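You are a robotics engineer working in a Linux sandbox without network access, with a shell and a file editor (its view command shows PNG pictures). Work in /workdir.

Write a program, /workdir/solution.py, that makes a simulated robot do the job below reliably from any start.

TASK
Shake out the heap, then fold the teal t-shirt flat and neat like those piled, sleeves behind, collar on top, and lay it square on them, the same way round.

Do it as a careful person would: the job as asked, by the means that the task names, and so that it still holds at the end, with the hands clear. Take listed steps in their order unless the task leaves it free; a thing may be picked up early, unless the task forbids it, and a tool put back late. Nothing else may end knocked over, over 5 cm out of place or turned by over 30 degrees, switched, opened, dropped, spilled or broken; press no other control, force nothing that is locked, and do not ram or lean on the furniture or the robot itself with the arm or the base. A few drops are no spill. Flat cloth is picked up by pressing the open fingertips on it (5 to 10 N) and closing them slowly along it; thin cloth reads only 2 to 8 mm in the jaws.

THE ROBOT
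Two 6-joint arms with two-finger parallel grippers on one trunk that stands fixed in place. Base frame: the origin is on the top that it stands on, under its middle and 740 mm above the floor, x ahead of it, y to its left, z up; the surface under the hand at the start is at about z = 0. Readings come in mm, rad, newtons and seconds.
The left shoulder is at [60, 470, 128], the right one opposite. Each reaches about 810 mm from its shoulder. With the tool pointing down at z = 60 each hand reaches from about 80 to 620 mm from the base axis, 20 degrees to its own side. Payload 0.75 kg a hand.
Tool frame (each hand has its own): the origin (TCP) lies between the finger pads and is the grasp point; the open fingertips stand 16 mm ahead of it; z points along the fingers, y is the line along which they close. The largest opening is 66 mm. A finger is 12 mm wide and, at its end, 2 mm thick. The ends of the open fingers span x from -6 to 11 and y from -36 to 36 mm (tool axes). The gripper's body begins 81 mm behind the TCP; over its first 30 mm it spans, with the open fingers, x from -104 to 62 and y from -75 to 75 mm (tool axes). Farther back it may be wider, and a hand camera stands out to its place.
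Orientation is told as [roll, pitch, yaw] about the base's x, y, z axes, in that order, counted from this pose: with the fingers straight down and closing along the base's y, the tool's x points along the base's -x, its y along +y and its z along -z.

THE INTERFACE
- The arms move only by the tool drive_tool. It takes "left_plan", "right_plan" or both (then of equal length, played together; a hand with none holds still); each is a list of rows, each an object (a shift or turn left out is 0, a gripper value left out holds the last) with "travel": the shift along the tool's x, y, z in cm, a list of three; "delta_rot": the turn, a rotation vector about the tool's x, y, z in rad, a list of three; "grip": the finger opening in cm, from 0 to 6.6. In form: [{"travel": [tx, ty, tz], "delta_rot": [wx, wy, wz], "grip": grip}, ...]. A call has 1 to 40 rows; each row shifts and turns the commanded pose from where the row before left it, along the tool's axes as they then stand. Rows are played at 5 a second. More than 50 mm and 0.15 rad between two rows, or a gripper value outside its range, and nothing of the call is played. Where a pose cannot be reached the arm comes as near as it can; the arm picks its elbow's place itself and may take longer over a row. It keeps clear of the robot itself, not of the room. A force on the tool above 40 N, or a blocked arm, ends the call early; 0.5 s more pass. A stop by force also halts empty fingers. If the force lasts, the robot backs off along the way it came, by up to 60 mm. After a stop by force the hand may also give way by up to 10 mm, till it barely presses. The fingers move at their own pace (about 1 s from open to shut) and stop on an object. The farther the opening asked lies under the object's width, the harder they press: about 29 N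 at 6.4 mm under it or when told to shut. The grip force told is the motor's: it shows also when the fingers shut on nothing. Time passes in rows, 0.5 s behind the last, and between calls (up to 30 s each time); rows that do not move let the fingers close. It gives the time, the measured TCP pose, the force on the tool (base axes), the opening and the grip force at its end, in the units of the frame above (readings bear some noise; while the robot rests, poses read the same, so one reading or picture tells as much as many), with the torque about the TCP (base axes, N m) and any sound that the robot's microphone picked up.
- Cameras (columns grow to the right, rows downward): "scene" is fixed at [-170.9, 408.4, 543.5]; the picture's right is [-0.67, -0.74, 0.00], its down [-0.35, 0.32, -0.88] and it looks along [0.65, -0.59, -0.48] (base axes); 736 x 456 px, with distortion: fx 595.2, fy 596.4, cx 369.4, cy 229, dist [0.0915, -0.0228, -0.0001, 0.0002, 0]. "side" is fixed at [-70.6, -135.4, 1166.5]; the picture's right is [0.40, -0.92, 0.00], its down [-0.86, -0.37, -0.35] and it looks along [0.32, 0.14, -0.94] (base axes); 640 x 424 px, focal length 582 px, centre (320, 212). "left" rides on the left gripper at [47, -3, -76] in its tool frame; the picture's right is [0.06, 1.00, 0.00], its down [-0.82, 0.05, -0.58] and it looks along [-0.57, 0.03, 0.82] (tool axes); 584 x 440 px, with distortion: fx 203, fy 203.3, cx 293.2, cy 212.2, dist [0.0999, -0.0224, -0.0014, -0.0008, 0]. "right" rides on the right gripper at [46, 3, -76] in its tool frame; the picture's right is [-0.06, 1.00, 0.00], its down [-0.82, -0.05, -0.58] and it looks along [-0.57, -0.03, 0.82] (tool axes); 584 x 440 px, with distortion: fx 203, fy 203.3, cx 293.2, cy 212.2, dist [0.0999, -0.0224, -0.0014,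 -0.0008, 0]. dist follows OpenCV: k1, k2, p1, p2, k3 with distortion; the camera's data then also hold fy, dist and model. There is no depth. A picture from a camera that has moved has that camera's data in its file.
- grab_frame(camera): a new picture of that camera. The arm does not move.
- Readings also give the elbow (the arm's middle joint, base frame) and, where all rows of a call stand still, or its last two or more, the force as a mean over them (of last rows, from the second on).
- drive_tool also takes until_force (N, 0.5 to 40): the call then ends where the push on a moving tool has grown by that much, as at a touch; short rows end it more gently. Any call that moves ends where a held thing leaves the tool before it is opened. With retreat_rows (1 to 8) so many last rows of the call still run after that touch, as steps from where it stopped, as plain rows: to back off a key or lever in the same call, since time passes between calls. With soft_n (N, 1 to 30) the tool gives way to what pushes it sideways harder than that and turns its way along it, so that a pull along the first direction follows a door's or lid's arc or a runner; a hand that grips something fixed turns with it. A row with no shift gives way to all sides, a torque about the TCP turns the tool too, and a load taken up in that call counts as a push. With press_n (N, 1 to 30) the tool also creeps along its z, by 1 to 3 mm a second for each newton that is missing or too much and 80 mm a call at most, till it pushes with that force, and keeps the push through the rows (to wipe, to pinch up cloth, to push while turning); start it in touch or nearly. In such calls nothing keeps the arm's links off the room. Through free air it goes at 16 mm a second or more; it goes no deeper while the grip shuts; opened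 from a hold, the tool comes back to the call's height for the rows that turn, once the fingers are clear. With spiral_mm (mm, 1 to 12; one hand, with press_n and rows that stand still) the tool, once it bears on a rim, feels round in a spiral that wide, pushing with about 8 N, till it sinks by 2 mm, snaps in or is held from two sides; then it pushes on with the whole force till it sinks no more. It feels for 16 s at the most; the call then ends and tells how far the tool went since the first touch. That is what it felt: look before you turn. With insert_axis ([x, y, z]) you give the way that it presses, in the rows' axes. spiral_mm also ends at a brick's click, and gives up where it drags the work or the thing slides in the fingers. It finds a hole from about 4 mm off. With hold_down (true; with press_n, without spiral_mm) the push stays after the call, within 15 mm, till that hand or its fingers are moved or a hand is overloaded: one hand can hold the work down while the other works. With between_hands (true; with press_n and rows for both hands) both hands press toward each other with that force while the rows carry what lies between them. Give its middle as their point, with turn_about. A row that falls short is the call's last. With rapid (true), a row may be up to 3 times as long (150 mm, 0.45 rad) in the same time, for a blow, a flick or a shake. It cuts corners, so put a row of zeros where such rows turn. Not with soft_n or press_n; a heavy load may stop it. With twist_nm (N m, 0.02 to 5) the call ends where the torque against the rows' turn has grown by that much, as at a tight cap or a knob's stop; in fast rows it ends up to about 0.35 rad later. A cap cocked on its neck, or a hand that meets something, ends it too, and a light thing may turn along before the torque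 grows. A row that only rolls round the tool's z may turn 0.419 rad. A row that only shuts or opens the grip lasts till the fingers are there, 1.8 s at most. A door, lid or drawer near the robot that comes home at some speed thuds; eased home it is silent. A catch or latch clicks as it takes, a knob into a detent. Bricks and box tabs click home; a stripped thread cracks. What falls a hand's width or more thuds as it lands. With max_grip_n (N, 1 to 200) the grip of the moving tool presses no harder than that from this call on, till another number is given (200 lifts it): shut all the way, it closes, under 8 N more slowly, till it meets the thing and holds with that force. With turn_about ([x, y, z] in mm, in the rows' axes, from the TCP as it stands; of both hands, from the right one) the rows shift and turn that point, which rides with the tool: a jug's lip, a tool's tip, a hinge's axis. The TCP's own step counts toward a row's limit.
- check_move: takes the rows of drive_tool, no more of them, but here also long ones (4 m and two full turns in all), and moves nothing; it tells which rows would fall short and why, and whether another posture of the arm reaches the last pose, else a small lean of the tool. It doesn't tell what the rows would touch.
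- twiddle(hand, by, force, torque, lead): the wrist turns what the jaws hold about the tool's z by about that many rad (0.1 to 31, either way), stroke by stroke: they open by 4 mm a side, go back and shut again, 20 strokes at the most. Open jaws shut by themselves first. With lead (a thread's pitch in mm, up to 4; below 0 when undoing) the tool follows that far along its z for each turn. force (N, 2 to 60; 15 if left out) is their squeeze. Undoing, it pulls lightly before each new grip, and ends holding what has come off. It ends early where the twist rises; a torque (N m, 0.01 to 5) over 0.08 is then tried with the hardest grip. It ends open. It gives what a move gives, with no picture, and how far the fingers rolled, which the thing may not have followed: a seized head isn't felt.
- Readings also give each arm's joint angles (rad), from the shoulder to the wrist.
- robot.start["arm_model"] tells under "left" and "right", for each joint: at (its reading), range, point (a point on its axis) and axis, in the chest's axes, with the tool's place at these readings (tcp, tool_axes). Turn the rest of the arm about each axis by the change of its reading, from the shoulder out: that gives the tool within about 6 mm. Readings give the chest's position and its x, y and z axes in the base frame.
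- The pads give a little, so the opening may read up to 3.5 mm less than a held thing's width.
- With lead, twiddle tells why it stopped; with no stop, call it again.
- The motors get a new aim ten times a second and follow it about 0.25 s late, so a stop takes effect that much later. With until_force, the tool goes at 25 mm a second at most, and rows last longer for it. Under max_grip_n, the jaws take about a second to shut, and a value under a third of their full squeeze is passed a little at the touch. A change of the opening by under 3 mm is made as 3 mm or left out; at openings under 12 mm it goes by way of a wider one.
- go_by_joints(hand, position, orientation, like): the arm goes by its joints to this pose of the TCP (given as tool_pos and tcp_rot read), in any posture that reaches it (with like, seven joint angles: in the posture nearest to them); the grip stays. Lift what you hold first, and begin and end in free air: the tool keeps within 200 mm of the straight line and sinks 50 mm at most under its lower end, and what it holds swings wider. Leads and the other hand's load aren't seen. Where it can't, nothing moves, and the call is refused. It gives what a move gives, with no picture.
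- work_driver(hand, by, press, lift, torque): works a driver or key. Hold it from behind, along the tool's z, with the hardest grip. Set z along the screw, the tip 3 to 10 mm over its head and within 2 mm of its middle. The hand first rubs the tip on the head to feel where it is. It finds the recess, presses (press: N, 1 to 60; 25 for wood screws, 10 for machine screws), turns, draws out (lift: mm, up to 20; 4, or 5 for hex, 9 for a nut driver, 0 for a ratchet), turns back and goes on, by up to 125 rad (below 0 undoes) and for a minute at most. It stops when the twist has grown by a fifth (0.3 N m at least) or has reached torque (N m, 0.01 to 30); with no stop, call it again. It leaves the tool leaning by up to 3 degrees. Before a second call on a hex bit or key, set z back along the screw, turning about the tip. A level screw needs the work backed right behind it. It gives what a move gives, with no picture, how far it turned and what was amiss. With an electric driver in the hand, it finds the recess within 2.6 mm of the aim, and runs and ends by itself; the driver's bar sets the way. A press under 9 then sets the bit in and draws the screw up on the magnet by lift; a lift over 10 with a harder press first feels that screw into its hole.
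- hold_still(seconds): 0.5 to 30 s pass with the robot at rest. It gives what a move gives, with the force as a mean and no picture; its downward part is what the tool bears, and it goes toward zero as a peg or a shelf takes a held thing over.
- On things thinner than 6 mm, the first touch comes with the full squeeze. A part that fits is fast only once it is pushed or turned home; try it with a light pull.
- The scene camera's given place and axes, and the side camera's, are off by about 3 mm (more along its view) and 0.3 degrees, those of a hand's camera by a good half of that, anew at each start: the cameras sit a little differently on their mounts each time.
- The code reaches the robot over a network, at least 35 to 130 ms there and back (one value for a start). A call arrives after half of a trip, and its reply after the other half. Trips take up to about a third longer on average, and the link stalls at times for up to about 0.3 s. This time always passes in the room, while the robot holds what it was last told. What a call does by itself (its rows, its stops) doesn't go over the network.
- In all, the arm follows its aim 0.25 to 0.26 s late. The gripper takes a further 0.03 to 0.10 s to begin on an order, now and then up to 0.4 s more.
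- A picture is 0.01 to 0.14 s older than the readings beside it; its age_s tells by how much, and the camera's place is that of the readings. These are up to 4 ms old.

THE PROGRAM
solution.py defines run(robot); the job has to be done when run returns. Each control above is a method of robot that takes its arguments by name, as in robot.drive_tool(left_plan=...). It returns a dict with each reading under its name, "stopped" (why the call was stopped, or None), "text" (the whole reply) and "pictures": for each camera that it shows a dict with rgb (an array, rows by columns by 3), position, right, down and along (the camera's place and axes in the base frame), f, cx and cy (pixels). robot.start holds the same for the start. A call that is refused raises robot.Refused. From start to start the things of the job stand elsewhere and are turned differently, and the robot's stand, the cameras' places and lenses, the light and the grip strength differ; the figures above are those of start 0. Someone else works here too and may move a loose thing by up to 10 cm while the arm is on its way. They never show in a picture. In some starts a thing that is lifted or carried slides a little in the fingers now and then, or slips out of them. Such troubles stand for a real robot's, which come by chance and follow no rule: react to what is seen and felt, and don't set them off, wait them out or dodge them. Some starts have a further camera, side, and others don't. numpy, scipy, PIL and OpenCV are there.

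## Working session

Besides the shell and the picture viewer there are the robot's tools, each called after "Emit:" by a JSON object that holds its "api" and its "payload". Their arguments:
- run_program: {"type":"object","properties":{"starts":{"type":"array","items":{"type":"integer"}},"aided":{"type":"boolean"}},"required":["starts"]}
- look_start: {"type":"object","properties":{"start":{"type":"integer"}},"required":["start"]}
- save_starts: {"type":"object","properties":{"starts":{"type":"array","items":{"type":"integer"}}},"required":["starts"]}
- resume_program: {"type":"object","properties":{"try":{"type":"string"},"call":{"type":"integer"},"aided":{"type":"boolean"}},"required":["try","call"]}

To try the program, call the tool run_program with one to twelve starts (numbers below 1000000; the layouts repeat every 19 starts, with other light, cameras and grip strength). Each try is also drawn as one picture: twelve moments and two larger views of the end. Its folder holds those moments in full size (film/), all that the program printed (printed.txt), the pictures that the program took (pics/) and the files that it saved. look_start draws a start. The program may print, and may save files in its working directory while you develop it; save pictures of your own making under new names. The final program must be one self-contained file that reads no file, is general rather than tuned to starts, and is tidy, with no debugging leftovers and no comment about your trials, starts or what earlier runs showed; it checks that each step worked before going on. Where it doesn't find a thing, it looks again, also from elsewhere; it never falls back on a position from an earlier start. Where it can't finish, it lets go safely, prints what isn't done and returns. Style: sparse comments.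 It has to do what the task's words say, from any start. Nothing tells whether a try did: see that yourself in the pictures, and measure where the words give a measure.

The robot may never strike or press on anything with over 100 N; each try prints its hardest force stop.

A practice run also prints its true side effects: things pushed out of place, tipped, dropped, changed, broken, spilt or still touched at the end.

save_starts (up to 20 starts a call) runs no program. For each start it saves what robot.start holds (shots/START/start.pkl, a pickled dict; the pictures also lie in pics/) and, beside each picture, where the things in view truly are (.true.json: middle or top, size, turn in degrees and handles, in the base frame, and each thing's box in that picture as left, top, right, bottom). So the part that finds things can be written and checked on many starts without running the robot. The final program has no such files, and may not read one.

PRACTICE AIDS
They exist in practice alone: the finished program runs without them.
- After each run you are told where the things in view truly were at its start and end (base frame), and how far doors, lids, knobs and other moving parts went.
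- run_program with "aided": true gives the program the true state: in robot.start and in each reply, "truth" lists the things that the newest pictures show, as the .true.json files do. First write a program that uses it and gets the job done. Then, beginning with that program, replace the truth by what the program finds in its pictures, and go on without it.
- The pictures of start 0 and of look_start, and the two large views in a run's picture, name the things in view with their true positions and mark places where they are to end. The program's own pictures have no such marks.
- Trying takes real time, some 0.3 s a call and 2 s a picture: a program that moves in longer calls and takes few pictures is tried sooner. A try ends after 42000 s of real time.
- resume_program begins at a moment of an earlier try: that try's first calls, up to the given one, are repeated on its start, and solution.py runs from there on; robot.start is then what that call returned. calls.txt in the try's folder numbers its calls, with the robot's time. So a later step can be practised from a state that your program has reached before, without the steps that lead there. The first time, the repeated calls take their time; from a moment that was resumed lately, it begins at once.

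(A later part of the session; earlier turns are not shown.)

```bash
cd /workdir; cat src/shapes.py; cat src/dbg.py; sed -n 262,272p src/job.py
```

```text
# Half of the spread shirt's outline: distance from the hem, distance from the middle line.
HALF_SHIRT = np.array([(0, 0), (2, 157), (253, 159), (254, 196), (330, 237), (388, 158), (416, 100), (434, 51), (423, 0)])
SHIRT_LENGTH = 434.0
SIDE_ROWS = np.r_[30:236:6, 290:330:4]
CHEST_ROWS = np.r_[270:380:4]


def trace(corners, step=12.0):
    return np.concatenate([np.linspace(a, b, int(norm(b - a) / step) + 1, endpoint=False)
                           for a, b in zip(corners[:-1], corners[1:])])


SHIRT_OUTLINE = trace(np.r_[HALF_SHIRT, HALF_SHIRT[-2::-1] * [1, -1]].astype(float))
BODY_OUTLINE = SHIRT_OUTLINE[(SHIRT_OUTLINE[:, 0] < 240) | (SHIRT_OUTLINE[:, 0] > 395)]


def grid(along, across, count=(8, 12)):
    return np.stack(np.meshgrid(np.linspace(*along, count[0]), np.linspace(*across, count[1])), -1).reshape(-1, 2)


class Frame:
    """Axes on the table. For the shirt they start at the hem's middle and point to the collar and to the left."""

    def __init__(self, origin, angle):
        self.origin, self.angle = np.asarray(origin, float), float(angle)
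        self.along = heading(angle)
        self.across = perp(self.along)

    def place(self, coords):
        return self.origin + np.asarray(coords, float) @ np.array([self.along, self.across])

    def coords(self, points):
        return (points - self.origin) @ np.array([self.along, self.across]).T


def fit_outline(depth, outline, guesses):
    """The frame that lays outline best on the edge of a shape, and its cost."""
    fits = [least_squares(lambda x: sample(depth, Frame(x[:2], x[2]).place(outline)), [*guess.origin, guess.angle],
                          loss="cauchy", f_scale=5, x_scale=(1, 1, 0.005), max_nfev=40)
            for guess in guesses]
    best = min(fits, key=lambda fit: fit.cost)
    return Frame(best.x[:2], wrap(best.x[2])), best.cost / len(outline)


def extreme(points, direction, band=4.0):
    """The middle of a shape's farthest tip in that direction."""
    reach = points @ unit(direction)
    tip = points[reach.argmax()]
    return points[(reach > reach.max() - band) & (np.linalg.norm(points - tip, axis=1) < 25)].mean(0)


def borders(coords, low, high):
    """The median right and left border of a shape between two distances along its frame."""
    rows = [coords[(coords[:, 0] >= s) & (coords[:, 0] < s + 6), 1] for s in np.arange(low, high, 6)]
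    ends = [(row.min(), row.max()) for row in rows if len(row)]
    if not ends:
        raise Setback("the cloth is not where it should be")
    return np.median(ends, axis=0)


def edges(sight, frame, side, rows):
    """At these distances along frame, how far to that side the cloth gives way to bare table; nan where it is hidden."""
    across = np.arange(24.0, 290.0, CELL)
    lines = frame.place(np.stack(np.meshgrid(rows, side * across, indexing="ij"), -1))
    teal, wood = (sample(mask.astype(np.float32), lines) > 0.5 for mask in (sight.teal, sight.wood))
    index, bare = np.arange(len(across)), wood.argmax(1)
    last = (teal * index * (index < bare[:, None])).max(1)
    return np.where((last > 0) & (bare - last < 7), across[last] + CELL / 2, np.nan)


def median_seen(values, otherwise):
    seen = values[np.isfinite(values)]
    return np.median(seen) if len(seen) > 2 else otherwise


def follow(sight, frame, side, before):
    """The frame, moved with the cloth's edge on that side, which lay so far out at SIDE_ROWS."""
    slide = side * (edges(sight, frame, side, SIDE_ROWS) - before)
    seen = abs(slide) < 45
    middle, swing = least_squares(lambda x: np.r_[x[0] + x[1] * (SIDE_ROWS[seen] / 180 - 1) - slide[seen], 0.3 * x],
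                                  (0, 0), loss="soft_l1", f_scale=3).x
    return Frame(frame.place((0, middle - swing)), frame.angle + swing / 180)


def fit_hem(sight):
    """The frame in which the cloth ends most like the shirt's hem, and the misfit in mm."""
    outline = trace(np.array([(110, 154), (0, 154), (0, -154), (110, -154)], float))
    inside, outside = grid((25, 130), (-125, 125)), grid((15, 60), (-190, 190), (4, 2))
    found = []
    for angle in np.arange(0, 2 * np.pi, np.pi / 12):
        coords = Frame((0, 0), angle).coords(sight.points)
        low = np.percentile(coords[:, 0], 1.5)
        end = coords[coords[:, 0] < low + 90, 1]
        guess = Frame(Frame((0, 0), angle).place((low, (end.min() + end.max()) / 2)), angle)
        frame, _ = fit_outline(sight.depth, outline, [guess])
        misfit = (np.minimum(abs(sample(sight.depth, frame.place(outline))), 30).mean()
                  + 40 * (sample(sight.depth, frame.place(inside)) < 0).mean()
                  + 10 * (sample(sight.depth, frame.place(outside)) > 0).mean())
        found.append((frame, misfit))
    return min(found, key=lambda hem: hem[1])


def fit_shirt(sight, held):
    """How the shirt lies, told from its flat part away from the two places where it was held; None if unclear."""
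    contours = cv2.findContours(sight.cloth.astype(np.uint8), cv2.RETR_EXTERNAL, cv2.CHAIN_APPROX_NONE)[0]
    rim, inner = (points[abs((points - held[0]) @ perp(unit(held[1] - held[0]))) > 70]
                  for points in (places(max(contours, key=len)[::4, 0]), sight.points[::40]))
    if len(rim) < 30 or not len(inner):
        return None
    shape = depth_inside(cv2.fillPoly(np.zeros(MAP_X.shape, np.uint8), [cells(SHIRT_OUTLINE).astype(np.int32)], 1) > 0)
    found = []
    for angle in np.arange(0, 2 * np.pi, np.pi / 12):
        guesses = [Frame(origin, angle) for origin in sight.points.mean(0) - 217 * heading(angle)
                   + grid((-130, 130), (-130, 130), (14, 14))]
        misfits = np.minimum(abs(sample(shape, np.array([guess.coords(rim) for guess in guesses]))), 30).mean(1)
        fit = least_squares(lambda x: sample(shape, Frame(x[:2], x[2]).coords(rim)), [*guesses[misfits.argmin()].origin, angle],
                            loss="cauchy", f_scale=8, x_scale=(1, 1, 0.005), max_nfev=15)
        frame = Frame(fit.x[:2], wrap(fit.x[2]))
        found.append((frame, np.minimum(abs(fit.fun), 30).mean() + 40 * (sample(shape, frame.coords(inner)) < -10).mean()))
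    frame, misfit = min(found, key=lambda option: option[1])
    return frame if misfit < 15 else None


class Pile(Frame):
    """The pile: its axes start at its middle and point from the collars to the fold."""

    def __init__(self, origin, angle, length=222.0, width=180.0, height=42.0):
        super().__init__(origin, angle)
        self.length, self.width, self.height = length, width, height
        self.flower, self.flower_area = self.place((45, 0)), 0.0

    def crease(self):
        """How far from the middle line a side is creased; the folds widen a little as they settle."""
        return self.width / 2 - 8

    def corners(self):
        return np.array([at(self.place((s * self.length / 2, v * self.width / 2)), z)
                         for s in (1, -1) for v in (1, -1) for z in (0, self.height)])

    def gap(self, balls):
        offsets = np.c_[abs(self.coords(balls[:, :2])), balls[:, 2]] - (self.length / 2, self.width / 2, self.height + 6)
        return float((np.linalg.norm(np.maximum(offsets, 0), axis=1) - balls[:, 3]).min())

    def footprint(self):
        return hull(self.corners()[:, :2])


def flowers(view, height):
    """The middles of the whole flower prints that view shows, taken to lie at that height."""
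    plan = view.plan(height, 2.5)
    return [MAP_XY[patch].mean(0) for patch in patches(prints(plan, is_teal(plan)), 2200)]


def flower_area(views, flower):
    """How much of the flower print at that point shows; pleats make it less."""
    plans = (view.plan(flower[2], 2.5) for view in views)
    areas = [area(prints(plan, is_teal(plan)) & near(flower, 70)) for plan in plans]
    return np.median([size for size in areas if size > 0.7 * max(areas)] or 0.0)


def locate_flower(views, guess, radius=70.0):
    """The point nearest to the lines of sight to the flower at about guess, or None if no view shows it."""
    matrix, target, seen = np.diag([0, 0, 2e-3]), np.array([0, 0, 2e-3 * guess[2]]), False
    for view in views:
        for place in flowers(view, guess[2]):
            if norm(place - guess[:2]) < radius:
                ray = unit(at(place, guess[2]) - view.position)
                across = np.eye(3) - np.outer(ray, ray)
                matrix, target, seen = matrix + across, target + across @ view.position, True
    return np.linalg.solve(matrix, target) if seen else None


def fit_pile(views, flower):
    """The pile under that flower, and how ill its outline fits."""
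    sight = Sight(views, 0.7 * flower[2])
    depth = depth_inside(sight.teal & near(flower, 200))
    outline = trace(np.array([(-105, 90), (111, 90), (111, -90), (-105, -90), (-105, 90)], float))
    guesses = [Frame(flower[:2] - 45 * heading(angle), angle) for angle in np.arange(0, 2 * np.pi, np.pi / 12)]
    guesses.sort(key=lambda guess: np.minimum(abs(sample(depth, guess.place(outline))), 20).mean())
    frame, cost = fit_outline(depth, outline, guesses[:1])
    coords = frame.coords(MAP_XY[depth > 0])
    coords = coords[(abs(coords) < (135, 110)).all(1)]
    if area(depth > 0) < 20000 or cost > 40:
        return None, 40 + cost
    right, left = borders(coords, -80, 80)
    front, back = borders(coords[:, ::-1], -66, 66)
    front = min(front, *(borders(coords[:, ::-1], v - 9, v + 9)[0] for v in (-52, 52)))
    pile = Pile(frame.place(((front + back) / 2, (left + right) / 2)), frame.angle, back - front, left - right, flower[2])
    pile.flower, pile.flower_area = flower[:2], flower_area(views, flower)
    return pile, cost


def table_top(views):
    """The table on the map: the hull of what most views show as wood around the robot."""
    votes = np.zeros(MAP_X.shape)
    for view in views:
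        plan = view.plan(0.0, 1.5)
        votes += 1.5 * view.is_wood(plan, 0.62) - (~view.is_wood(plan) & ~is_teal(plan) & (plan.max(-1) > 60))
    wood = morph(morph(votes > 0, cv2.MORPH_CLOSE, 6), cv2.MORPH_OPEN, 16)
    parts = [part for part in patches(wood, 10000) if area(part & near((80, 0), 300)) > 5000]
    if not parts:
        raise Setback("the table is not seen")
    return hull(MAP_XY[np.any(parts, axis=0)])


import time, pickle, traceback, functools
T0=time.time();N=[0]
np.set_printoptions(precision=1,suppress=True,linewidth=250)
def log(*a):
    with open('log.txt','a') as f: print(*a,file=f)
def _fmt(x):
    if isinstance(x,Pile): return f'Pile({x.origin},{np.degrees(x.angle):.1f},{x.length:.0f}x{x.width:.0f}x{x.height:.0f},fl {x.flower})'
    if isinstance(x,Frame): return f'Frame({x.origin},{np.degrees(x.angle):.1f})'
    if isinstance(x,Grasp): return f'G({x.place},{np.degrees(bearing(x.closing)):.0f},sp {x.spin:.1f})'
    if isinstance(x,Arm): return x.name
    if isinstance(x,dict): return '{'+', '.join(f'{_fmt(k)}:{_fmt(v)}' for k,v in x.items())+'}'
    if isinstance(x,(list,tuple)): return '['+', '.join(_fmt(v) for v in x[:4])+']' if not(len(x) and isinstance(x[0],View)) else f'{len(x)} views'
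    if isinstance(x,float): return f'{x:.2f}'
    return str(x) if not isinstance(x,Sight) else f'Sight({area(x.cloth):.0f},white {area(x.white&x.cloth):.0f})'
def _pack(views): return [dict(v.__dict__,rgb=cv2.imencode('.jpg',v.rgb[...,::-1],[1,97,cv2.IMWRITE_JPEG_SAMPLING_FACTOR,cv2.IMWRITE_JPEG_SAMPLING_FACTOR_444])[1]) for v in views]
def dump(tag,views,job,**k):
    N[0]+=1;log('  dump',N[0],tag,'calls',CALLS[0])
    pickle.dump(dict(views=_pack(views),pile=job.pile and job.pile.__dict__,station=job.station and job.station.__dict__,**k),open(f'{N[0]:02d}_{tag}.pkl','wb'))
def save_state(job):
    pickle.dump(dict(arms=[(a.errors,a.mount) for a in job.arms],atlas=[x.astype(np.float16) for x in job.eyes.atlas],table=job.table>0,pile=job.pile.__dict__,station=job.station.__dict__),open('state.pkl','wb'))
def _wrap(cls,name,after=None):
    f=getattr(cls,name)
    @functools.wraps(f)
    def g(self,*a,**k):
        log(f'> {name} call {CALLS[0]}',_fmt(a)[:230]) if name not in('plan_grasps','find_hem','shirt_frame') else 0
        try: r=f(self,*a,**k)
        except Setback as e:
            if not getattr(e,'said',0): log('  SETBACK',name,e);e.said=1
            raise
        if r is not None: log(f'< {name}',_fmt(r)[:230])
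        if after: after(self,r)
        return r
    setattr(cls,name,g)
def _surveyed(j,r):
    log('pile',_fmt(j.pile),'station',_fmt(j.station),*[(np.degrees(a.errors[:6]),a.errors[6:]) for a in j.arms]);dump('survey',j.sight.views,j,height=4.);save_state(j)
_wrap(Job,'survey',_surveyed)
_wrap(Job,'observe',lambda j,r:dump('look',r.views,j,height=r.height))
_wrap(Job,'view_closely',lambda j,r:dump('close',r,j,height=30.))
_wrap(Job,'crease_excess',lambda j,r:dump('hold',LAST[0].views,j,height=7.))
for _n in 'both_can_stack smooth find_pile hem_corners spread pull_out lay_from find_hem lay_flat turn_over shirt_frame carry_over fold_hem fold_sleeve tuck packet_frame review faults take_off fold_side fold_sides strip_frame covers fold_half stack recover pinch plan_grasps'.split(): _wrap(Job,_n)
_si=Sight.__init__
def _si2(self,views,height,pile=None,*a): _si(self,views,height,pile,*a);LAST[:]=[self]
LAST=[]
Sight.__init__=_si2
_reg=register
def register(*a,**k):
    r=_reg(*a,**k);REG.append(f'{len(r[1])}({norm(r[0][:3])*1000:.0f},{norm(r[0][3:]):.1f})' if r else '-');return r
REG=[];CALLS=[0]
class Spy:
    def __init__(s,r): s.r=r;s.start=r.start;s.Refused=r.Refused;s.job=None
    def grab_frame(s,**k): CALLS[0]+=1;return s.r.grab_frame(**k)
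    def go_by_joints(s,**k): CALLS[0]+=1;log('  BYJOINTS',k['hand']);r=s.r.go_by_joints(**k);log('   ',r['time'],r['stopped'],r[k['hand']+'_tool_pos']-np.array(k['position']));return r
    def __getattr__(s,n): return getattr(s.r,n)
    def drive_tool(s,**k):
        CALLS[0]+=1;r=s.r.drive_tool(**k);s.last=r
        odd=[l for l in r['text'].split('\n') if not l.startswith(('time','left_','right_','chest','left joints','right joints','stops so'))]
        if odd: log('  TEXT',CALLS[0],len(k.get('left_plan') or k.get('right_plan')),'rows',*odd)
        return r
_go=Mover.go
def _go2(self,paths,*a,**k):
    if REG: log('  reg',*REG);REG.clear()
    try: return _go(self,paths,*a,**k)
    finally:
        r=self.reply
        log(f"  go {CALLS[0]} t{r['time']:.0f} real {time.time()-T0:.0f} {(r['stopped'] or '')[:90]}",*[f"| {a.name[0]} {a.tip.round()} e {(a.true_tip()-a.tip).round()} F {a.force.round()} o {a.opening}" for a in paths])
Mover.go=_go2
def print(*a,file=None,_p=print):
    if file: _p(*a,file=file)
    else: _p(*a);log('PRINT',*a)
_run=run
def run(robot):
    import os;log('cwd',os.getcwd())
    try: (globals().get('experiment') or _run)(Spy(robot))
    except Exception: log(traceback.format_exc());raise

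_ff=Job.faults
def _faults(self):
    n=len(ALLV);r=_ff(self);dump('final',ALLV[n:],self,height=50.);ALLV.clear();return r
Job.faults=_faults
ALLV=[];_lk=Eyes.look
def _look(self,*a,**k):
    r=_lk(self,*a,**k);ALLV.extend(r);return r
Eyes.look=_look
_ei=Eyes.__init__
def _ei2(self,m):
    _ei(self,m)
    import os
    if os.getcwd().split('start')[-1] in NOSIDE: self.overhead=[];log('NO SIDE CAMERA')
Eyes.__init__=_ei2
NOSIDE=['119','127','134']
_pr=print
def print(*a,file=None):
    if a and isinstance(a[0],(ValueError,IndexError)): log(traceback.format_exc())
    _pr(*a,file=file)


def resumed(robot,run):
    s0=pickle.load(open('/workdir/shots/0/start.pkl','rb'));st=pickle.load(open(f'/workdir/runs/{run}/state.pkl','rb'))
    r=robot.hold_still(seconds=0.5)
    robot.start=dict(s0,**{k:v for k,v in r.items() if k!='pictures'})
    j=Job(robot)
    for a,(e,m) in zip(j.arms,st['arms']):
        a.errors,a.mount=e,m;a.adopt(a.true_tip(),a.reading[1])
    j.eyes.atlas=tuple(x.astype(np.float32) for x in st['atlas']);j.table=depth_inside(st['table'])
    j.pile=object.__new__(Pile);j.pile.__dict__.update(st['pile']);j.station=Frame(st['station']['origin'],st['station']['angle'])
    return j
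def peek(j,tag,cams):
    N[0]+=1
    for c in cams: cv2.imwrite(f'p{N[0]:02d}_{tag}_{c}.jpg',j.mover.robot.grab_frame(camera=c)['pictures'][c]['rgb'][...,::-1])
def watch(j,arm,place,target,lean=.5):
    d=np.asarray(target,float)-np.asarray(place[:2],float)
    j.mover.travel({arm:dict(tip=np.array(place,float),yaw=arm.azimuth(place)+wrap(bearing(d)-arm.azimuth(place)),lean=unit(d)*lean,grip=OPEN)})
def final(j):
    c=j.pile.origin;a=j.arm_for(c)
    dump('final',[v for back,swing in ((130,.3),(20,-.25)) for v in j.eyes.look(c,[a],250.,back,swing)],j,height=50.)
ROUNDS=18;LAST_RESTART=8
            self.press_and_shut({arm: closer.inward(grasps[arm].place, lost[arm] + deeper) for arm in empty},
                                grasps[empty[0]].force + harder)
        self.check_hold(grasps)

    def press_and_shut(self, spots, force):
        self.go({arm: [dict(tip=at(spot, self.floor_at(spot) + 40), speed=170)] for arm, spot in spots.items()})
        self.mover.settle(spots, (-5, 9))
        touch, sink, give = {}, {}, {}
        for arm, spot in spots.items():
            if norm(arm.true_tip()[:2] - spot) > 30:
                raise Setback("a hand does not get to its place")
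```

```bash
cd /workdir; head -40 runs/043_start134/log.txt | cut -c1-260; echo ...; grep -h "reg " runs/043_start134/log.txt | cut -c1-160 | head -70
```

```text
cwd /workdir/runs/043_start134
NO SIDE CAMERA
> survey call 0 []
  go 1 t3 real 2  | l [270. 500. 300.] e [-2.  1. -7.] F [ 0. -0. -6.] o 66.0 | r [ 270. -500.  300.] e [ 0. -5. -6.] F [ 1.  0. -6.] o 66.0
  go 3 t6 real 6  | l [300. 260. 230.] e [-1.  2.  0.] F [-8.  8. -7.] o 66.0 | r [ 300. -260.  230.] e [-0. -1.  1.] F [-7. -7. -6.] o 66.0
  go 6 t8 real 9  | l [250. 170. 190.] e [-0.  0.  4.] F [ 0. -1.  6.] o 66.0 | r [ 250. -170.  190.] e [-0.  0.  2.] F [-1. -2.  2.] o 66.0
  go 9 t10 real 13  | l [330. 160. 210.] e [-3.  3. -0.] F [-9.  8. -4.] o 66.0 | r [ 330. -160.  210.] e [-1. -2.  2.] F [-8. -6. -4.] o 66.0
  go 12 t13 real 17  | l [150. 190. 190.] e [ 2. -3. -2.] F [  6. -10.   2.] o 66.0 | r [ 150. -190.  190.] e [ 4.  1. -3.] F [5. 9. 1.] o 66.0
  go 15 t16 real 21  | l [200. 160. 200.] e [ 1. -0. -1.] F [ 6. -7.  4.] o 66.0 | r [ 200. -160.  200.] e [ 1.  0. -2.] F [4. 5. 1.] o 66.0
  go 18 t18 real 24  | l [300. 230. 340.] e [-2.  1. -4.] F [-4.  4. -9.] o 66.0 | r [ 300. -230.  340.] e [-1.  2. -4.] F [-2. -3. -6.] o 66.0
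  go 21 t21 real 28  | l [140. 300. 280.] e [ 2. -1.  1.] F [ 3. -5.  7.] o 66.0 | r [ 140. -300.  280.] e [2. 0. 0.] F [4. 6. 4.] o 66.0
  go 24 t25 real 33  | l [360. 400. 300.] e [-4.  1. -3.] F [-7.  2. -7.] o 66.0 | r [ 360. -400.  300.] e [-4. -1. -2.] F [-7. -1. -6.] o 66.0
> find_pile call 26 [17 views]
> view_closely call 26 [[535.5 108.3]]
  reg 89(52,15.5) 83(11,21.7) 62(61,12.2) 114(57,15.6) 87(61,15.4) 45(39,21.6) 122(62,21.4) 35(44,19.6) 35(39,10.8) 76(46,15.6) 53(46,13.1) 101(38,17.7) 70(39,14.6) 63(49,10.3) 160(43,19.1) - 151(7,2.9) 112(43,13.2) 81(34,11.0) 134(5,1.7) 108(5,1.4) 95(36,18.5
  go 27 t48 real 142  | l [464. 322. 290.] e [-3.  1. -2.] F [-13.   1.  -8.] o 66.0
  BYJOINTS left
    48.5 None [-0.6  1.7 -7.3]
  reg 31(11,3.4)
  go 30 t51 real 146  | l [327. 133. 290.] e [ -1.  -1. -10.] F [-6. 11. -9.] o 66.0
< view_closely 2 views
  dump 1 close calls 31
< find_pile 2 views
pile Pile([512.  135.2],-45.6,226x188x34,fl [542.4 105.3]) station Frame([ 62.6 -14.9],-30.0) (array([-0.7,  1.8, -2.5,  2.3,  2.8, -0.1]), array([-14.1,   7.2,   6.6])) (array([ 0.3,  1.2, -2.6, -0.2,  0.7,  2.8]), array([-18.3,  -9.9,   1.6]))
  dump 2 survey calls 31
> observe call 31 []
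  reg 52(24,11.6)
  go 32 t59 real 168  | l [180. 120. 360.] e [  3.  -4. -14.] F [ 1. -5.  1.] o 66.0 | r [ 161. -250.  360.] e [ 1. -2. -2.] F [ 1. -2. -5.] o 66.0
  BYJOINTS right
    59.7 None [ 0.3 -1.1 -2.2]
< observe Sight(30684,white 0)
  dump 3 look calls 35
> spread call 35 [None]
< plan_grasps [{left:{yaw:-1.74, lean:[-0.1 -0.3], grip:45.00}, right:{yaw:1.40, lean:[0.1 0.3], grip:45.00}}, 5.73]
> pinch call 35 [{left:G([261.7  42.5],170,sp -0.4), right:G([ 223.7 -180.7],170,sp -0.4)}]
< plan_grasps [{left:{yaw:-1.74, lean:[-0.1 -0.3], grip:45.00}, right:{yaw:1.40, lean:[0.1 0.3], grip:45.00}}, 5.73]
  reg 78(4,3.7) 141(10,5.9)
  go 36 t63 real 178  | l [262.  43. 135.] e [-5.  6. -8.] F [-6.  7.  1.] o 45.0 | r [ 224. -181.  135.] e [-3. -1. -3.] F [ 0. -0.  5.] o 45.0
  reg - 17(11,1.9)
  go 39 t65 real 183  | l [262.  43.  40.] e [-2.  4. -1.] F [ 2. -2.  5.] o 45.0 | r [ 224. -181.   40.] e [-2. -2. -2.] F [-0.  1.  4.] o 45.0
...
  reg 89(52,15.5) 83(11,21.7) 62(61,12.2) 114(57,15.6) 87(61,15.4) 45(39,21.6) 122(62,21.4) 35(44,19.6) 35(39,10.8) 76(46,15.6) 53(46,13.1) 101(38,17.7) 70(39,1
  reg 31(11,3.4)
  reg 52(24,11.6)
  reg 78(4,3.7) 141(10,5.9)
  reg - 17(11,1.9)
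  reg 51(5,4.1) 120(12,6.8)
  reg 81(2,4.1) 163(14,5.9)
  reg 14(9,8.2) -
  reg 32(6,8.2) 116(9,7.1)
  reg 42(4,5.5) 105(8,4.0)
  reg 39(50,41.2) 69(10,6.5)
  reg -
  reg 137(7,1.6) -
  reg 154(8,2.2) -
  reg 153(8,1.9) -
  reg 59(83,42.0) 81(10,6.4)
  reg 53(4,6.2) 147(8,3.1)
  reg 54(4,2.3) 76(9,5.1)
  reg -
  reg 148(8,2.0) -
  reg 149(8,2.0) -
  reg 152(6,1.2) -
  reg 149(9,2.3) -
  reg 85(68,36.4) 100(8,5.6)
  reg 64(6,8.4) 100(8,5.5)
  reg 81(7,6.0) 152(9,2.5)
  reg 20(4,2.7) -
  reg 64(5,6.4) 88(11,5.5)
  reg 95(4,3.7) 187(12,5.1)
  reg - -
  reg 68(10,7.1) 175(10,5.8)
  reg - -
  reg 33(11,10.2) 116(6,5.1)
  reg 54(7,7.4) 142(10,5.6)
  reg 26(5,1.1) -
  reg 46(10,8.3) 113(9,7.6)
  reg 47(5,5.2) 81(8,2.7)
  reg - 23(4,8.7)
  reg 50(49,36.0) 65(4,4.4)
  reg 44(10,7.4) 71(7,2.1)
  reg 47(37,34.9) 71(10,7.3)
  reg 26(4,1.2) 13(7,1.0)
  reg 40(45,33.1) 56(2,5.8)
  reg 55(7,5.1) 93(8,2.5)
  reg 26(5,0.9) 19(10,0.7)
  reg 43(45,40.8) 69(7,4.6)
  reg 56(6,5.4) 82(7,2.2)
  reg - -
  reg 71(22,17.2) 125(10,5.5)
  reg 14(15,9.0) -
  reg 69(13,9.6) 119(8,4.4)
  reg - 28(10,1.8)
  reg 80(3,5.7) 165(9,4.7)
  reg 125(6,4.3) 160(12,3.8)
  reg 23(7,3.5) 24(5,8.8)
  reg 86(4,4.5) 200(12,6.0)
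  reg - -
  reg 46(16,5.1) 127(8,4.6)
  reg 90(5,3.6) 182(11,3.9)
  reg - 12(9,0.6)
  reg 92(3,4.6) 209(10,5.1)
  reg - -
  reg 107(10,6.4) 220(11,6.1)
  reg - 22(15,1.5)
  reg 42(12,10.1) 157(8,5.0)
  reg 76(3,3.5) 157(8,2.5)
  reg 14(13,9.6) -
```

```bash
cd /workdir; cat ed.py dv.py fv.py rs.py fi.py; for s in 119 127 134; do grep -h "^pile" runs/043_start$s/log.txt | cut -c1-330; done
```

```text
class Ed:
    def __init__(s,p): s.p='/workdir/src/'+p+'.py';s.s=open(s.p).read()
    def rep(s,a,b,n=1):
        assert a in s.s,a
        s.s=s.s.replace(a,b,n);s.save()
    def between(s,a,b,new):
        i=s.s.index(a);j=s.s.index(b,i);s.s=s.s[:i]+new+s.s[j:];s.save()
    def save(s): open(s.p,'w').write(s.s)
"""dump viewer helpers"""
import pickle,glob,sys,os,importlib.util
import numpy as np,cv2
def lib():
    src=''.join(open(f'/workdir/src/{n}.py').read() for n in ('motion','vision','shapes','job'))
    import types
    m=types.ModuleType('S');exec(compile(src,'S','exec'),m.__dict__);return m
S=lib()
def mk(cls,d):
    if not d: return None
    o=object.__new__(cls);o.__dict__.update(d);return o
def load(f):
    d=pickle.load(open(f,'rb'))
    d['views']=[mk(S.View,dict(v,rgb=np.ascontiguousarray(cv2.imdecode(v['rgb'],1)[...,::-1]))) for v in d['views']]
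    d['pile']=mk(S.Pile,d['pile']);d['station']=mk(S.Frame,d['station'])
    return d
def mosaic(views,h,slant=1.3):
    acc=np.zeros(S.MAP_X.shape+(3,));w=np.zeros(S.MAP_X.shape)
    for v in views:
        p=v.plan(h,slant).astype(float)
        k=(p.max(-1)>0)*(0.02+(S.is_teal(p)|v.is_wood(p))*1.0)*(v.focal[0]/v.position[2])**2
        acc+=p*k[...,None];w+=k
    return (acc/np.maximum(w,1e-9)[...,None]).astype(np.uint8)
class Canvas:
    def __init__(s,img,box=(-150,650,-480,480),z=1.0):
        s.z=z;(u0,v0),(u1,v1)=S.cells([(box[1],box[3]),(box[0],box[2])]).astype(int)
        u0,v0=max(u0,0),max(v0,0);s.o=np.array([u0,v0])
        s.im=cv2.resize(np.ascontiguousarray(img[v0:v1,u0:u1]),None,fx=z,fy=z,interpolation=cv2.INTER_CUBIC);s.sl=(slice(v0,v1),slice(u0,u1))
    def px(s,p): return np.round((S.cells(np.asarray(p)[...,:2])-s.o+.5)*s.z-.5).astype(np.int32)
    def line(s,p,c,closed=True): cv2.polylines(s.im,[s.px(p)],closed,c,1)
    def dot(s,p,c,r=3): cv2.circle(s.im,tuple(int(a) for a in s.px(p)),r,c,-1)
    def mask(s,m,c):
        m=cv2.resize(m[s.sl].astype(np.uint8),s.im.shape[1::-1],interpolation=cv2.INTER_NEAREST)
        cv2.drawContours(s.im,cv2.findContours(m,cv2.RETR_LIST,cv2.CHAIN_APPROX_NONE)[0],-1,c,1)
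    def text(s,t,row=0): cv2.putText(s.im,t,(4,14+14*row),0,.45,(255,255,0),1)
def sheet(ims,cols,out='/workdir/v/a.png'):
    h=max(i.shape[0] for i in ims);w=max(i.shape[1] for i in ims)
    ims=[np.pad(i,((0,h-i.shape[0]+2),(0,w-i.shape[1]+2),(0,0))) for i in ims]
    while len(ims)%cols: ims.append(ims[0]*0)
    cv2.imwrite(out,np.vstack([np.hstack(ims[i:i+cols]) for i in range(0,len(ims),cols)])[...,::-1])
def draw(f,z=1.0,box=(-150,650,-480,480),fit=False):
    d=load(f);h=d['height'];c=Canvas(mosaic(d['views'],h),box,z)
    if 'close' not in f:
        s=S.Sight(d['views'],h,d['pile']);c.mask(s.cloth,(255,0,255))
        if fit and len(s.points):
            m=s.points.mean(0);c=Canvas(mosaic(d['views'],h),(m[0]-fit,m[0]+fit,m[1]-fit,m[1]+fit),z);c.mask(s.cloth,(255,0,255))
    st=os.path.dirname(f)+'/state.pkl'
    if os.path.exists(st) and not fit: c.mask(pickle.load(open(st,'rb'))['table'],(0,0,255))
    if d['pile']: c.line(d['pile'].corners()[[0,2,6,4]],(255,0,0))
    if d['station'] and 'survey' in f: c.line(d['station'].place(S.SHIRT_OUTLINE),(255,255,255))
    c.text(f.split('runs/')[-1][:-4]);return c.im
if __name__=='__main__':
    cols=int(sys.argv[1]);z=float(sys.argv[2]);fit=int(sys.argv[3])
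    fs=[f for a in sys.argv[4:] for f in sorted(glob.glob('/workdir/runs/'+a+'*.pkl')) if 'state' not in f]
    sheet([draw(f,z,fit=fit) for f in fs],cols)
"""fold sequence in the shirt's frame.  fv.py zoom cols run..."""
from dv import *
import re
from multiprocessing import Pool
z=float(sys.argv[1]);cols=int(sys.argv[2])
def nums(t): return [float(x) for x in re.findall(r'-?\d+\.?\d*',t)]
def one(a):
    f,fr,acts=a;d=load(f);m=mosaic([v for v in d['views'] if v.focal[0]<260],d['height'])
    sv=np.stack(np.meshgrid(np.arange(475,-45,-2/z),np.arange(245,-245,-2/z),indexing='ij'),-1)
    im=cv2.remap(m,S.cells(fr.place(sv)).astype(np.float32),None,cv2.INTER_CUBIC)
    px=lambda c:(int((245-c[1])*z/2),int((475-c[0])*z/2))
    for v in (95,-95): cv2.line(im,px((0,v)),px((434,v)),(255,255,0),1)
    for s in (0,434): cv2.line(im,px((s,95)),px((s,-95)),(255,255,0),1)
    for p,q in acts: cv2.arrowedLine(im,px(fr.coords(p)),px(fr.coords(q)),(255,0,0),1,tipLength=.06)
    cv2.putText(im,f[5:-9],(4,14),0,.45,(255,255,255),1);return im
jobs=[]
for r in sys.argv[3:]:
    last=None;fr=None
    for l in open(f'runs/{r}/log.txt'):
        if l.startswith('  dump') and ' look ' in l:
            last=[f'runs/{r}/{int(l.split()[1]):02d}_look.pkl',fr,[]]
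            if fr: jobs.append(last)
        if l.startswith('> fold_sides'):
            n=nums(l.split('Frame')[1]);fr=S.Frame(n[:2],np.radians(n[2]));last[1]=fr
            if not jobs or jobs[-1] is not last: jobs.append(last)
        if l.startswith(('> fold_over','> carry_over')): n=np.array(nums(l.split('Frame')[1]));f=S.Frame(n[:2],np.radians(n[2]));last[2].append((f.place(n[4:6]*(1,n[3])),f.place(n[6:8]*(1,n[3]))))
        if l.startswith(('> spread','> lay_flat','> review','> turn_over')): fr=None
def two(i): return one(jobs[i])
sheet(Pool(2).map(two,range(len(jobs))),cols)
"""looks with the action that followed. rs.py zoom cols from run..."""
from dv import *
import re
from multiprocessing import Pool
z=float(sys.argv[1]);cols=int(sys.argv[2])
def nums(t): return [float(x) for x in re.findall(r'-?\d+\.?\d*',t)]
def one(a):
    f,acts,pts=a;d=load(f);h=d['height'];s=S.Sight(d['views'],h,d['pile'])
    m=s.points.mean(0) if len(s.points) else np.array([250,0]);fit=300
    c=Canvas(mosaic([v for v in d['views'] if v.focal[0]<260],h),(m[0]-fit,m[0]+fit,m[1]-fit,m[1]+fit),z)
    for p in pts: c.dot(p,(255,0,0))
    c.text(f[14:-9]+' %.0f'%(S.area(s.cloth)/1000));c.text(' '.join(acts),1);return c.im
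jobs=[]
for r in sys.argv[3:]:
    r,_,first=r.partition(':');last=None;mine=[]
    for l in open(f'runs/{r}/log.txt'):
        if l.startswith('  dump') and ' look ' in l:
            last=[f'runs/{r}/{int(l.split()[1]):02d}_look.pkl',[],[]];mine.append((int(l.split()[1]),last))
        if last is None: continue
        m=re.match(r'> (spread|lay_flat|turn_over|pull_out|fold_sides|take_off|lay_from)',l)
        if m: last[1].append(m[1])
        if l.startswith('  SETBACK'): last[1].append('!')
        if l.startswith('> pinch'): last[2]+=[np.array(nums(x)[:2]) for x in l.split('G(')[1:]]
    jobs+=[j for k,j in mine if k>=int(first or 0) and set(j[1])-{'!'}]
sheet(Pool(2).map(one,jobs),cols)
"""final outlines by carving at two heights. fi.py zoom cols run..."""
from dv import *
from multiprocessing import Pool
z=float(sys.argv[1]);cols=int(sys.argv[2])
def one(f):
    d=load(f);p=d['pile'];fr=S.Frame(p.origin,p.angle+np.pi);vs=d['views']
    lo,hi=(S.Sight(vs,p.height+h).cloth for h in (2,24));m=lo&hi&S.near(p.origin,260)
    c=fr.coords(S.MAP_XY[m]);ext=[c[:,0].max()-p.length/2,-c[:,0].min()-p.length/2,c[:,1].max()-p.width/2,-c[:,1].min()-p.width/2]
    r,l=S.borders(c,-80,80);f0,c0=S.borders(c[:,::-1],-66,66)
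    fl=S.locate_flower(vs,S.at(p.flower,62.))
    sv=np.stack(np.meshgrid(np.arange(160,-160,-1/z),np.arange(140,-140,-1/z),indexing='ij'),-1)
    px=lambda c:(int((140-c[1])*z),int((160-c[0])*z))
    v=min([v for v in vs if v.focal[0]<260],key=lambda v:S.norm(v.position[:2]-p.origin))
    P=np.pad(fr.place(sv),((0,0),(0,0),(0,1)),constant_values=60.)
    im=cv2.remap(v.rgb,v.project(P).astype(np.float32),None,cv2.INTER_CUBIC)
    im=np.clip(im*(125/np.percentile(im[S.is_teal(im)][:,1],60)),0,255).astype(np.uint8)
    for mm,col in ((lo,(0,0,255)),(m,(255,255,0))):
        k=(S.sample(mm.astype(np.float32),fr.place(sv))>.5).astype(np.uint8);cv2.drawContours(im,cv2.findContours(k,cv2.RETR_EXTERNAL,cv2.CHAIN_APPROX_NONE)[0],-1,col,1)
    cv2.rectangle(im,px((p.length/2,p.width/2)),px((-p.length/2,-p.width/2)),(255,0,0),1)
    t=[f[5:8]+' '+f[14:-13]+' c%.0f f%.0f l%.0f r%.0f'%tuple(ext),'median f%.0f l%.0f r%.0f'%(-f0-p.length/2,l-p.width/2,-r-p.width/2),'none' if fl is None else 'fl %.0f %.0f z%.0f a%.2f'%(*(fr.coords(fl[:2])-fr.coords(p.flower)),fl[2],S.flower_area(vs,fl)/max(getattr(p,'flower_area',6150),1))]
    for i,x in enumerate(t): cv2.putText(im,x,(3,12+13*i),0,.42,(255,255,255),1)
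    print(*t,[fr.coords(v.position[:2]).round().tolist() for v in vs if v.focal[0]<260]);return im
fs=[f for a in sys.argv[3:] for r in sorted(glob.glob('runs/'+a)) for f in sorted(glob.glob(r+'/*_final.pkl'))[-int(os.environ.get('K',4)):]]
sheet(Pool(2).map(one,fs),cols)
pile Pile([276.3 264.7],14.2,219x185x35,fl [317.2 273.8]) station Frame([ 60.  -24.1],-4.9) (array([-0.2,  0.2, -0.1,  0.9, -2.4,  0.9]), array([-8.1, -7.9, -1.8])) (array([ 0.5,  1.2, -0.2, -1.8,  1.5,  0.1]), array([ 6.8, -3. ,  7.3]))
pile Pile([338.4 112.4],-30.7,222x192x37,fl [373.4  88.9]) station Frame([ 41.5 -48.7],-35.7) (array([-0.7, -0. ,  0. ,  2.9,  1. , -1.8]), array([ 4. , -8.7,  1.5])) (array([ 2.1,  0.6, -0.7, -6.5, -0.3,  2.1]), array([-1.7, -8.9,  1.8]))
pile Pile([512.  135.2],-45.6,226x188x34,fl [542.4 105.3]) station Frame([ 62.6 -14.9],-30.0) (array([-0.7,  1.8, -2.5,  2.3,  2.8, -0.1]), array([-14.1,   7.2,   6.6])) (array([ 0.3,  1.2, -2.6, -0.2,  0.7,  2.8]), array([-18.3,  -9.9,   1.6]))
```

```bash
cd /workdir; for d in shots/*; do if ! ls $d/pics 2>/dev/null | grep -q side; then echo "no side: $d"; ls $d $d/pics | head; fi; done | head -30; ls shots | wc -l; ls shots/5 shots/5/pics; for d in runs/04*; do n=$(ls $d/pics 2>/dev/null| grep -c side); echo -n "$d:$n "; done
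```

```text
59
shots/5:
pics
start.pkl

shots/5/pics:
000_left.json
000_left.png
000_left.true.json
000_right.json
000_right.png
000_right.true.json
000_scene.json
000_scene.png
000_scene.true.json
000_side.json
000_side.png
000_side.true.json
runs/040_start0:2 runs/041_start0:2 runs/042_start13:56 runs/042_start22:50 runs/042_start3:50 runs/042_start41:52 runs/042_start44:50 runs/042_start51:52 runs/042_start6:56 runs/042_start60:52 runs/042_start63:50 runs/042_start70:62 runs/042_start79:50 runs/042_start98:50 runs/043_start114:142 runs/043_start117:116 runs/043_start118:80 runs/043_start119:2 runs/043_start120:60 runs/043_start121:64 runs/043_start123:78 runs/043_start124:60 runs/043_start127:2 runs/043_start128:188 runs/043_start129:72 runs/043_start134:2 
```

```bash
cd /workdir; python rs.py 0.75 8 043_start117 043_start134 043_start128
```

```text
(no output)
```

View /workdir/v/a.png

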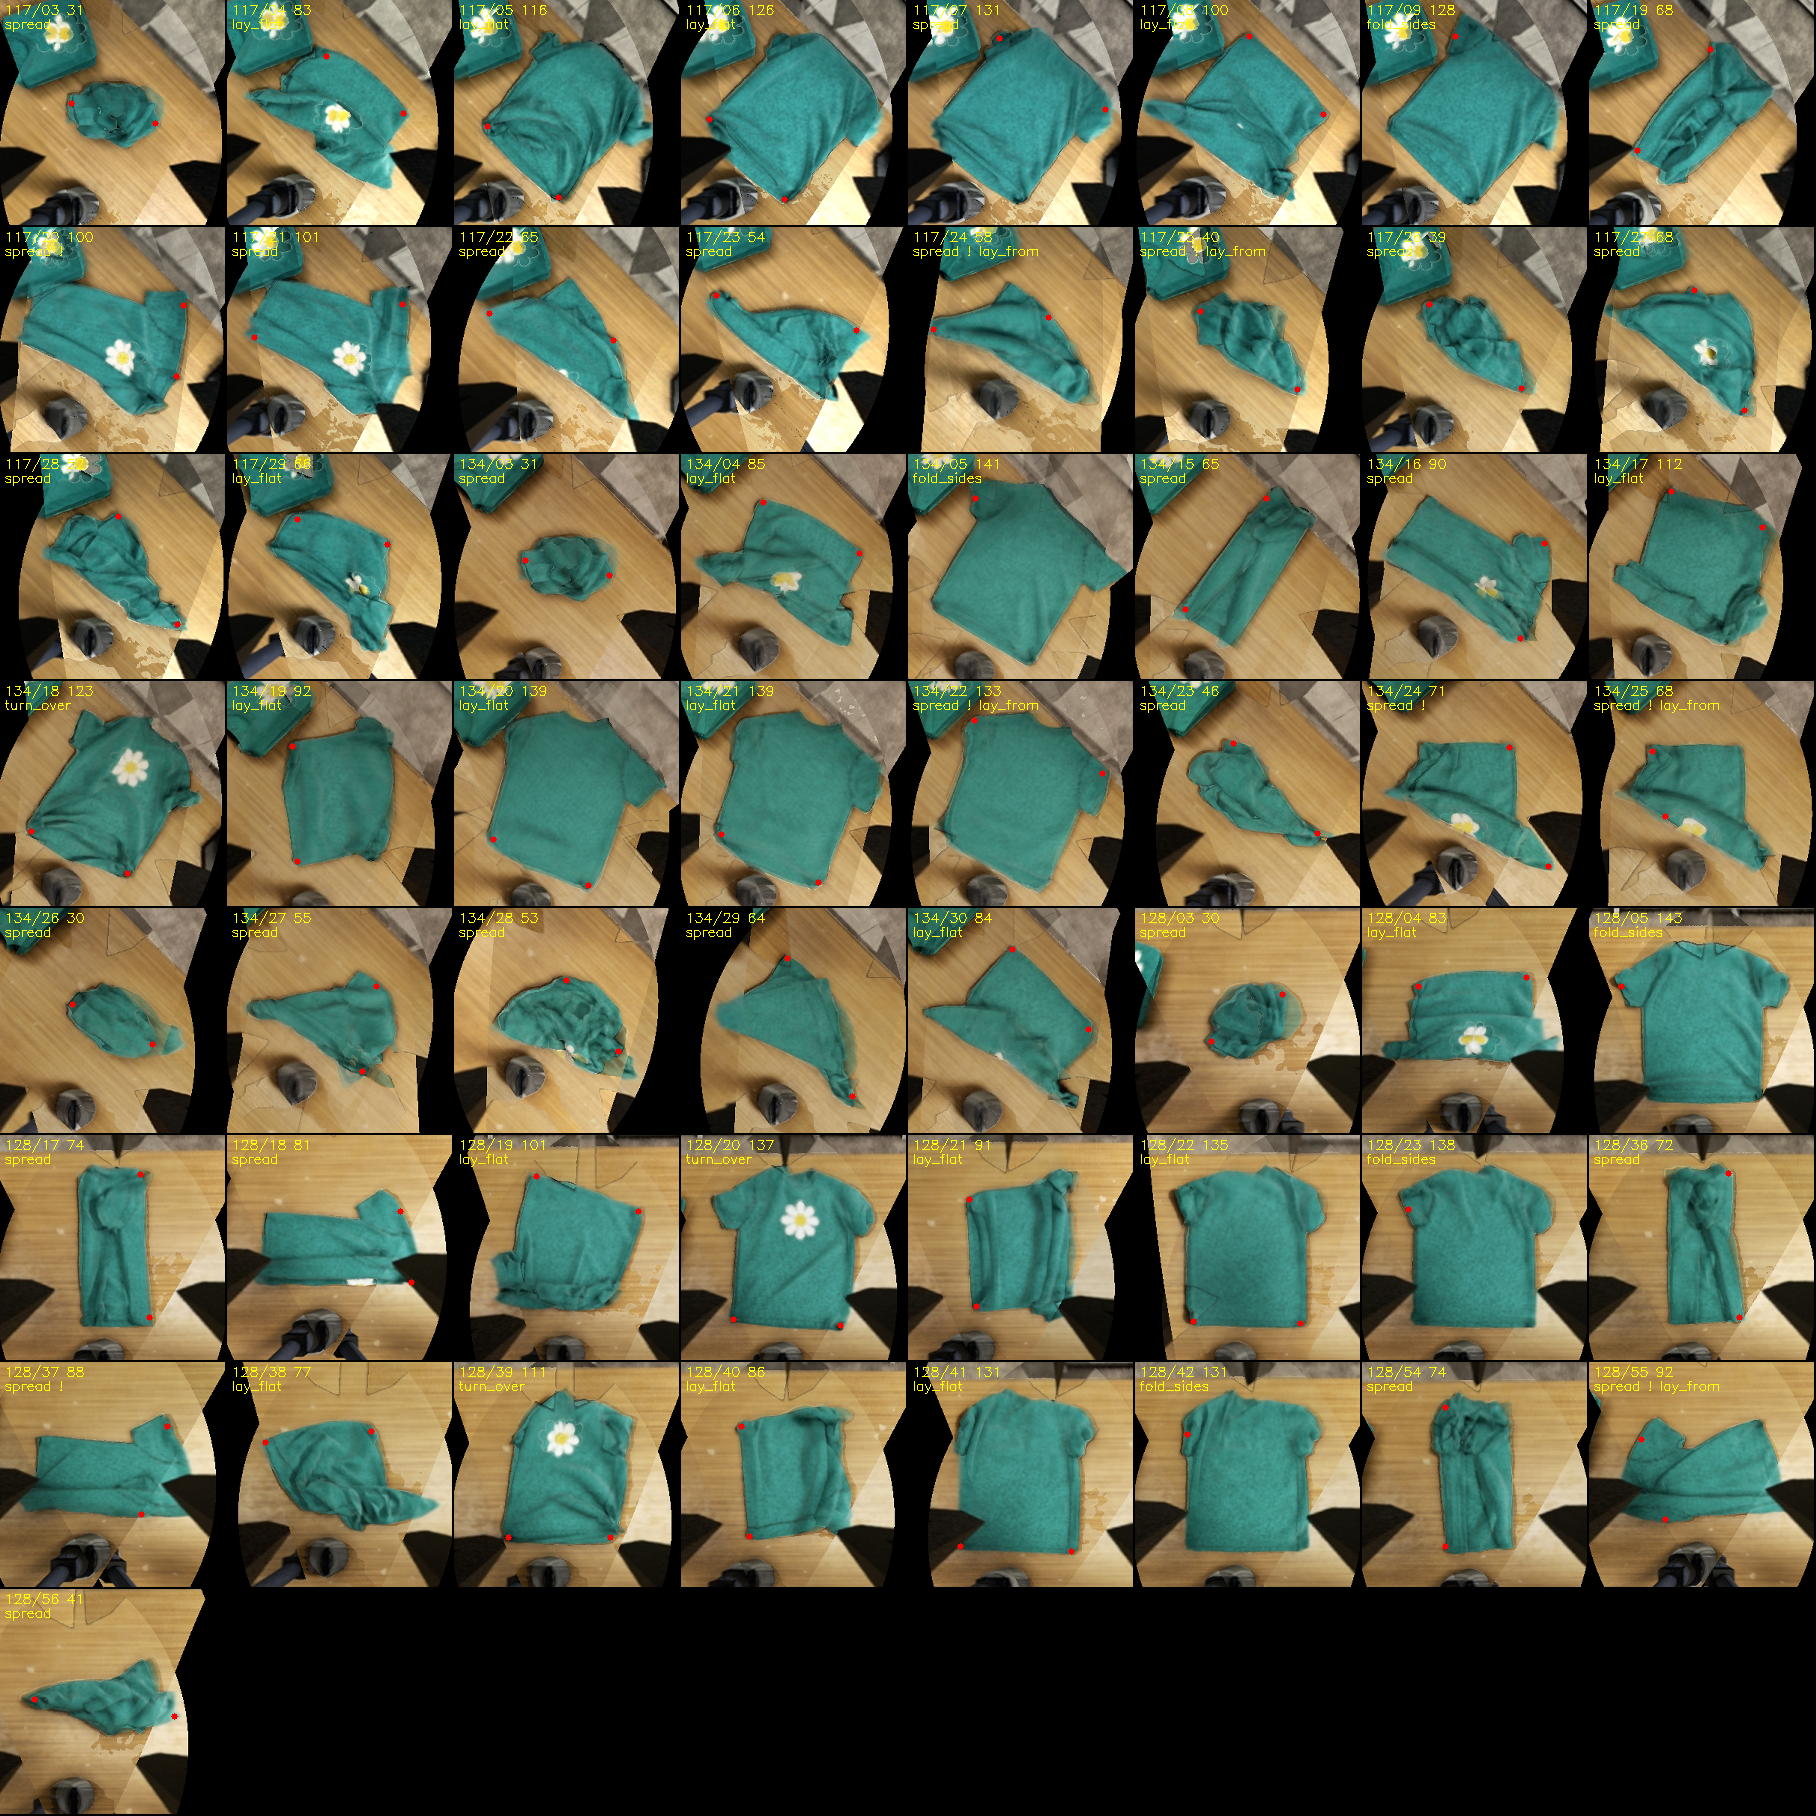

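```bash
cd /workdir; K=1 python fi.py 1.1 6 '043_start*' '042_start*' | cut -c1-110
```

```text
043 114 c12 f18 l4 r13 median f5 l-5 r8 fl 10 -0 z62 a0.96 [[191.0, -175.0], [139.0, 154.0], [110.0, -226.0]]
043 118 c5 f-5 l8 r-3 median f-7 l1 r-13 fl 26 8 z71 a0.94 [[-99.0, -99.0], [-53.0, 104.0], [-86.0, -109.0]]
043 124 c11 f4 l-0 r-5 median f-1 l-2 r-10 fl 17 16 z69 a0.90 [[138.0, -184.0], [118.0, 95.0], [7.0, -174.0]]
043 127 c11 f-1 l6 r4 median f-5 l-1 r-0 fl 23 -12 z76 a0.88 [[140.0, -202.0], [114.0, 140.0], [17.0, -210.0]]
043 119 c7 f-4 l13 r5 median f-7 l2 r2 fl 10 -2 z71 a0.87 [[18.0, -204.0], [135.0, 25.0], [-63.0, -143.0]]
043 120 c6 f6 l13 r-0 median f1 l9 r-11 fl 9 12 z75 a0.93 [[221.0, -86.0], [26.0, 165.0], [119.0, -158.0]]
043 121 c12 f-2 l6 r-2 median f-10 l3 r-5 fl 20 14 z66 a0.88 [[247.0, -53.0], [1.0, 187.0], [161.0, -140.0]]
043 123 c-2 f11 l2 r-0 median f2 l-1 r-13 fl 16 9 z69 a0.92 [[-145.0, 23.0], [14.0, -119.0], [-134.0, 40.0]]
043 129 c7 f-7 l8 r-8 median f-8 l4 r-11 fl 29 1 z69 a0.95 [[-113.0, 146.0], [-96.0, -88.0], [-42.0, 149.0]]
```

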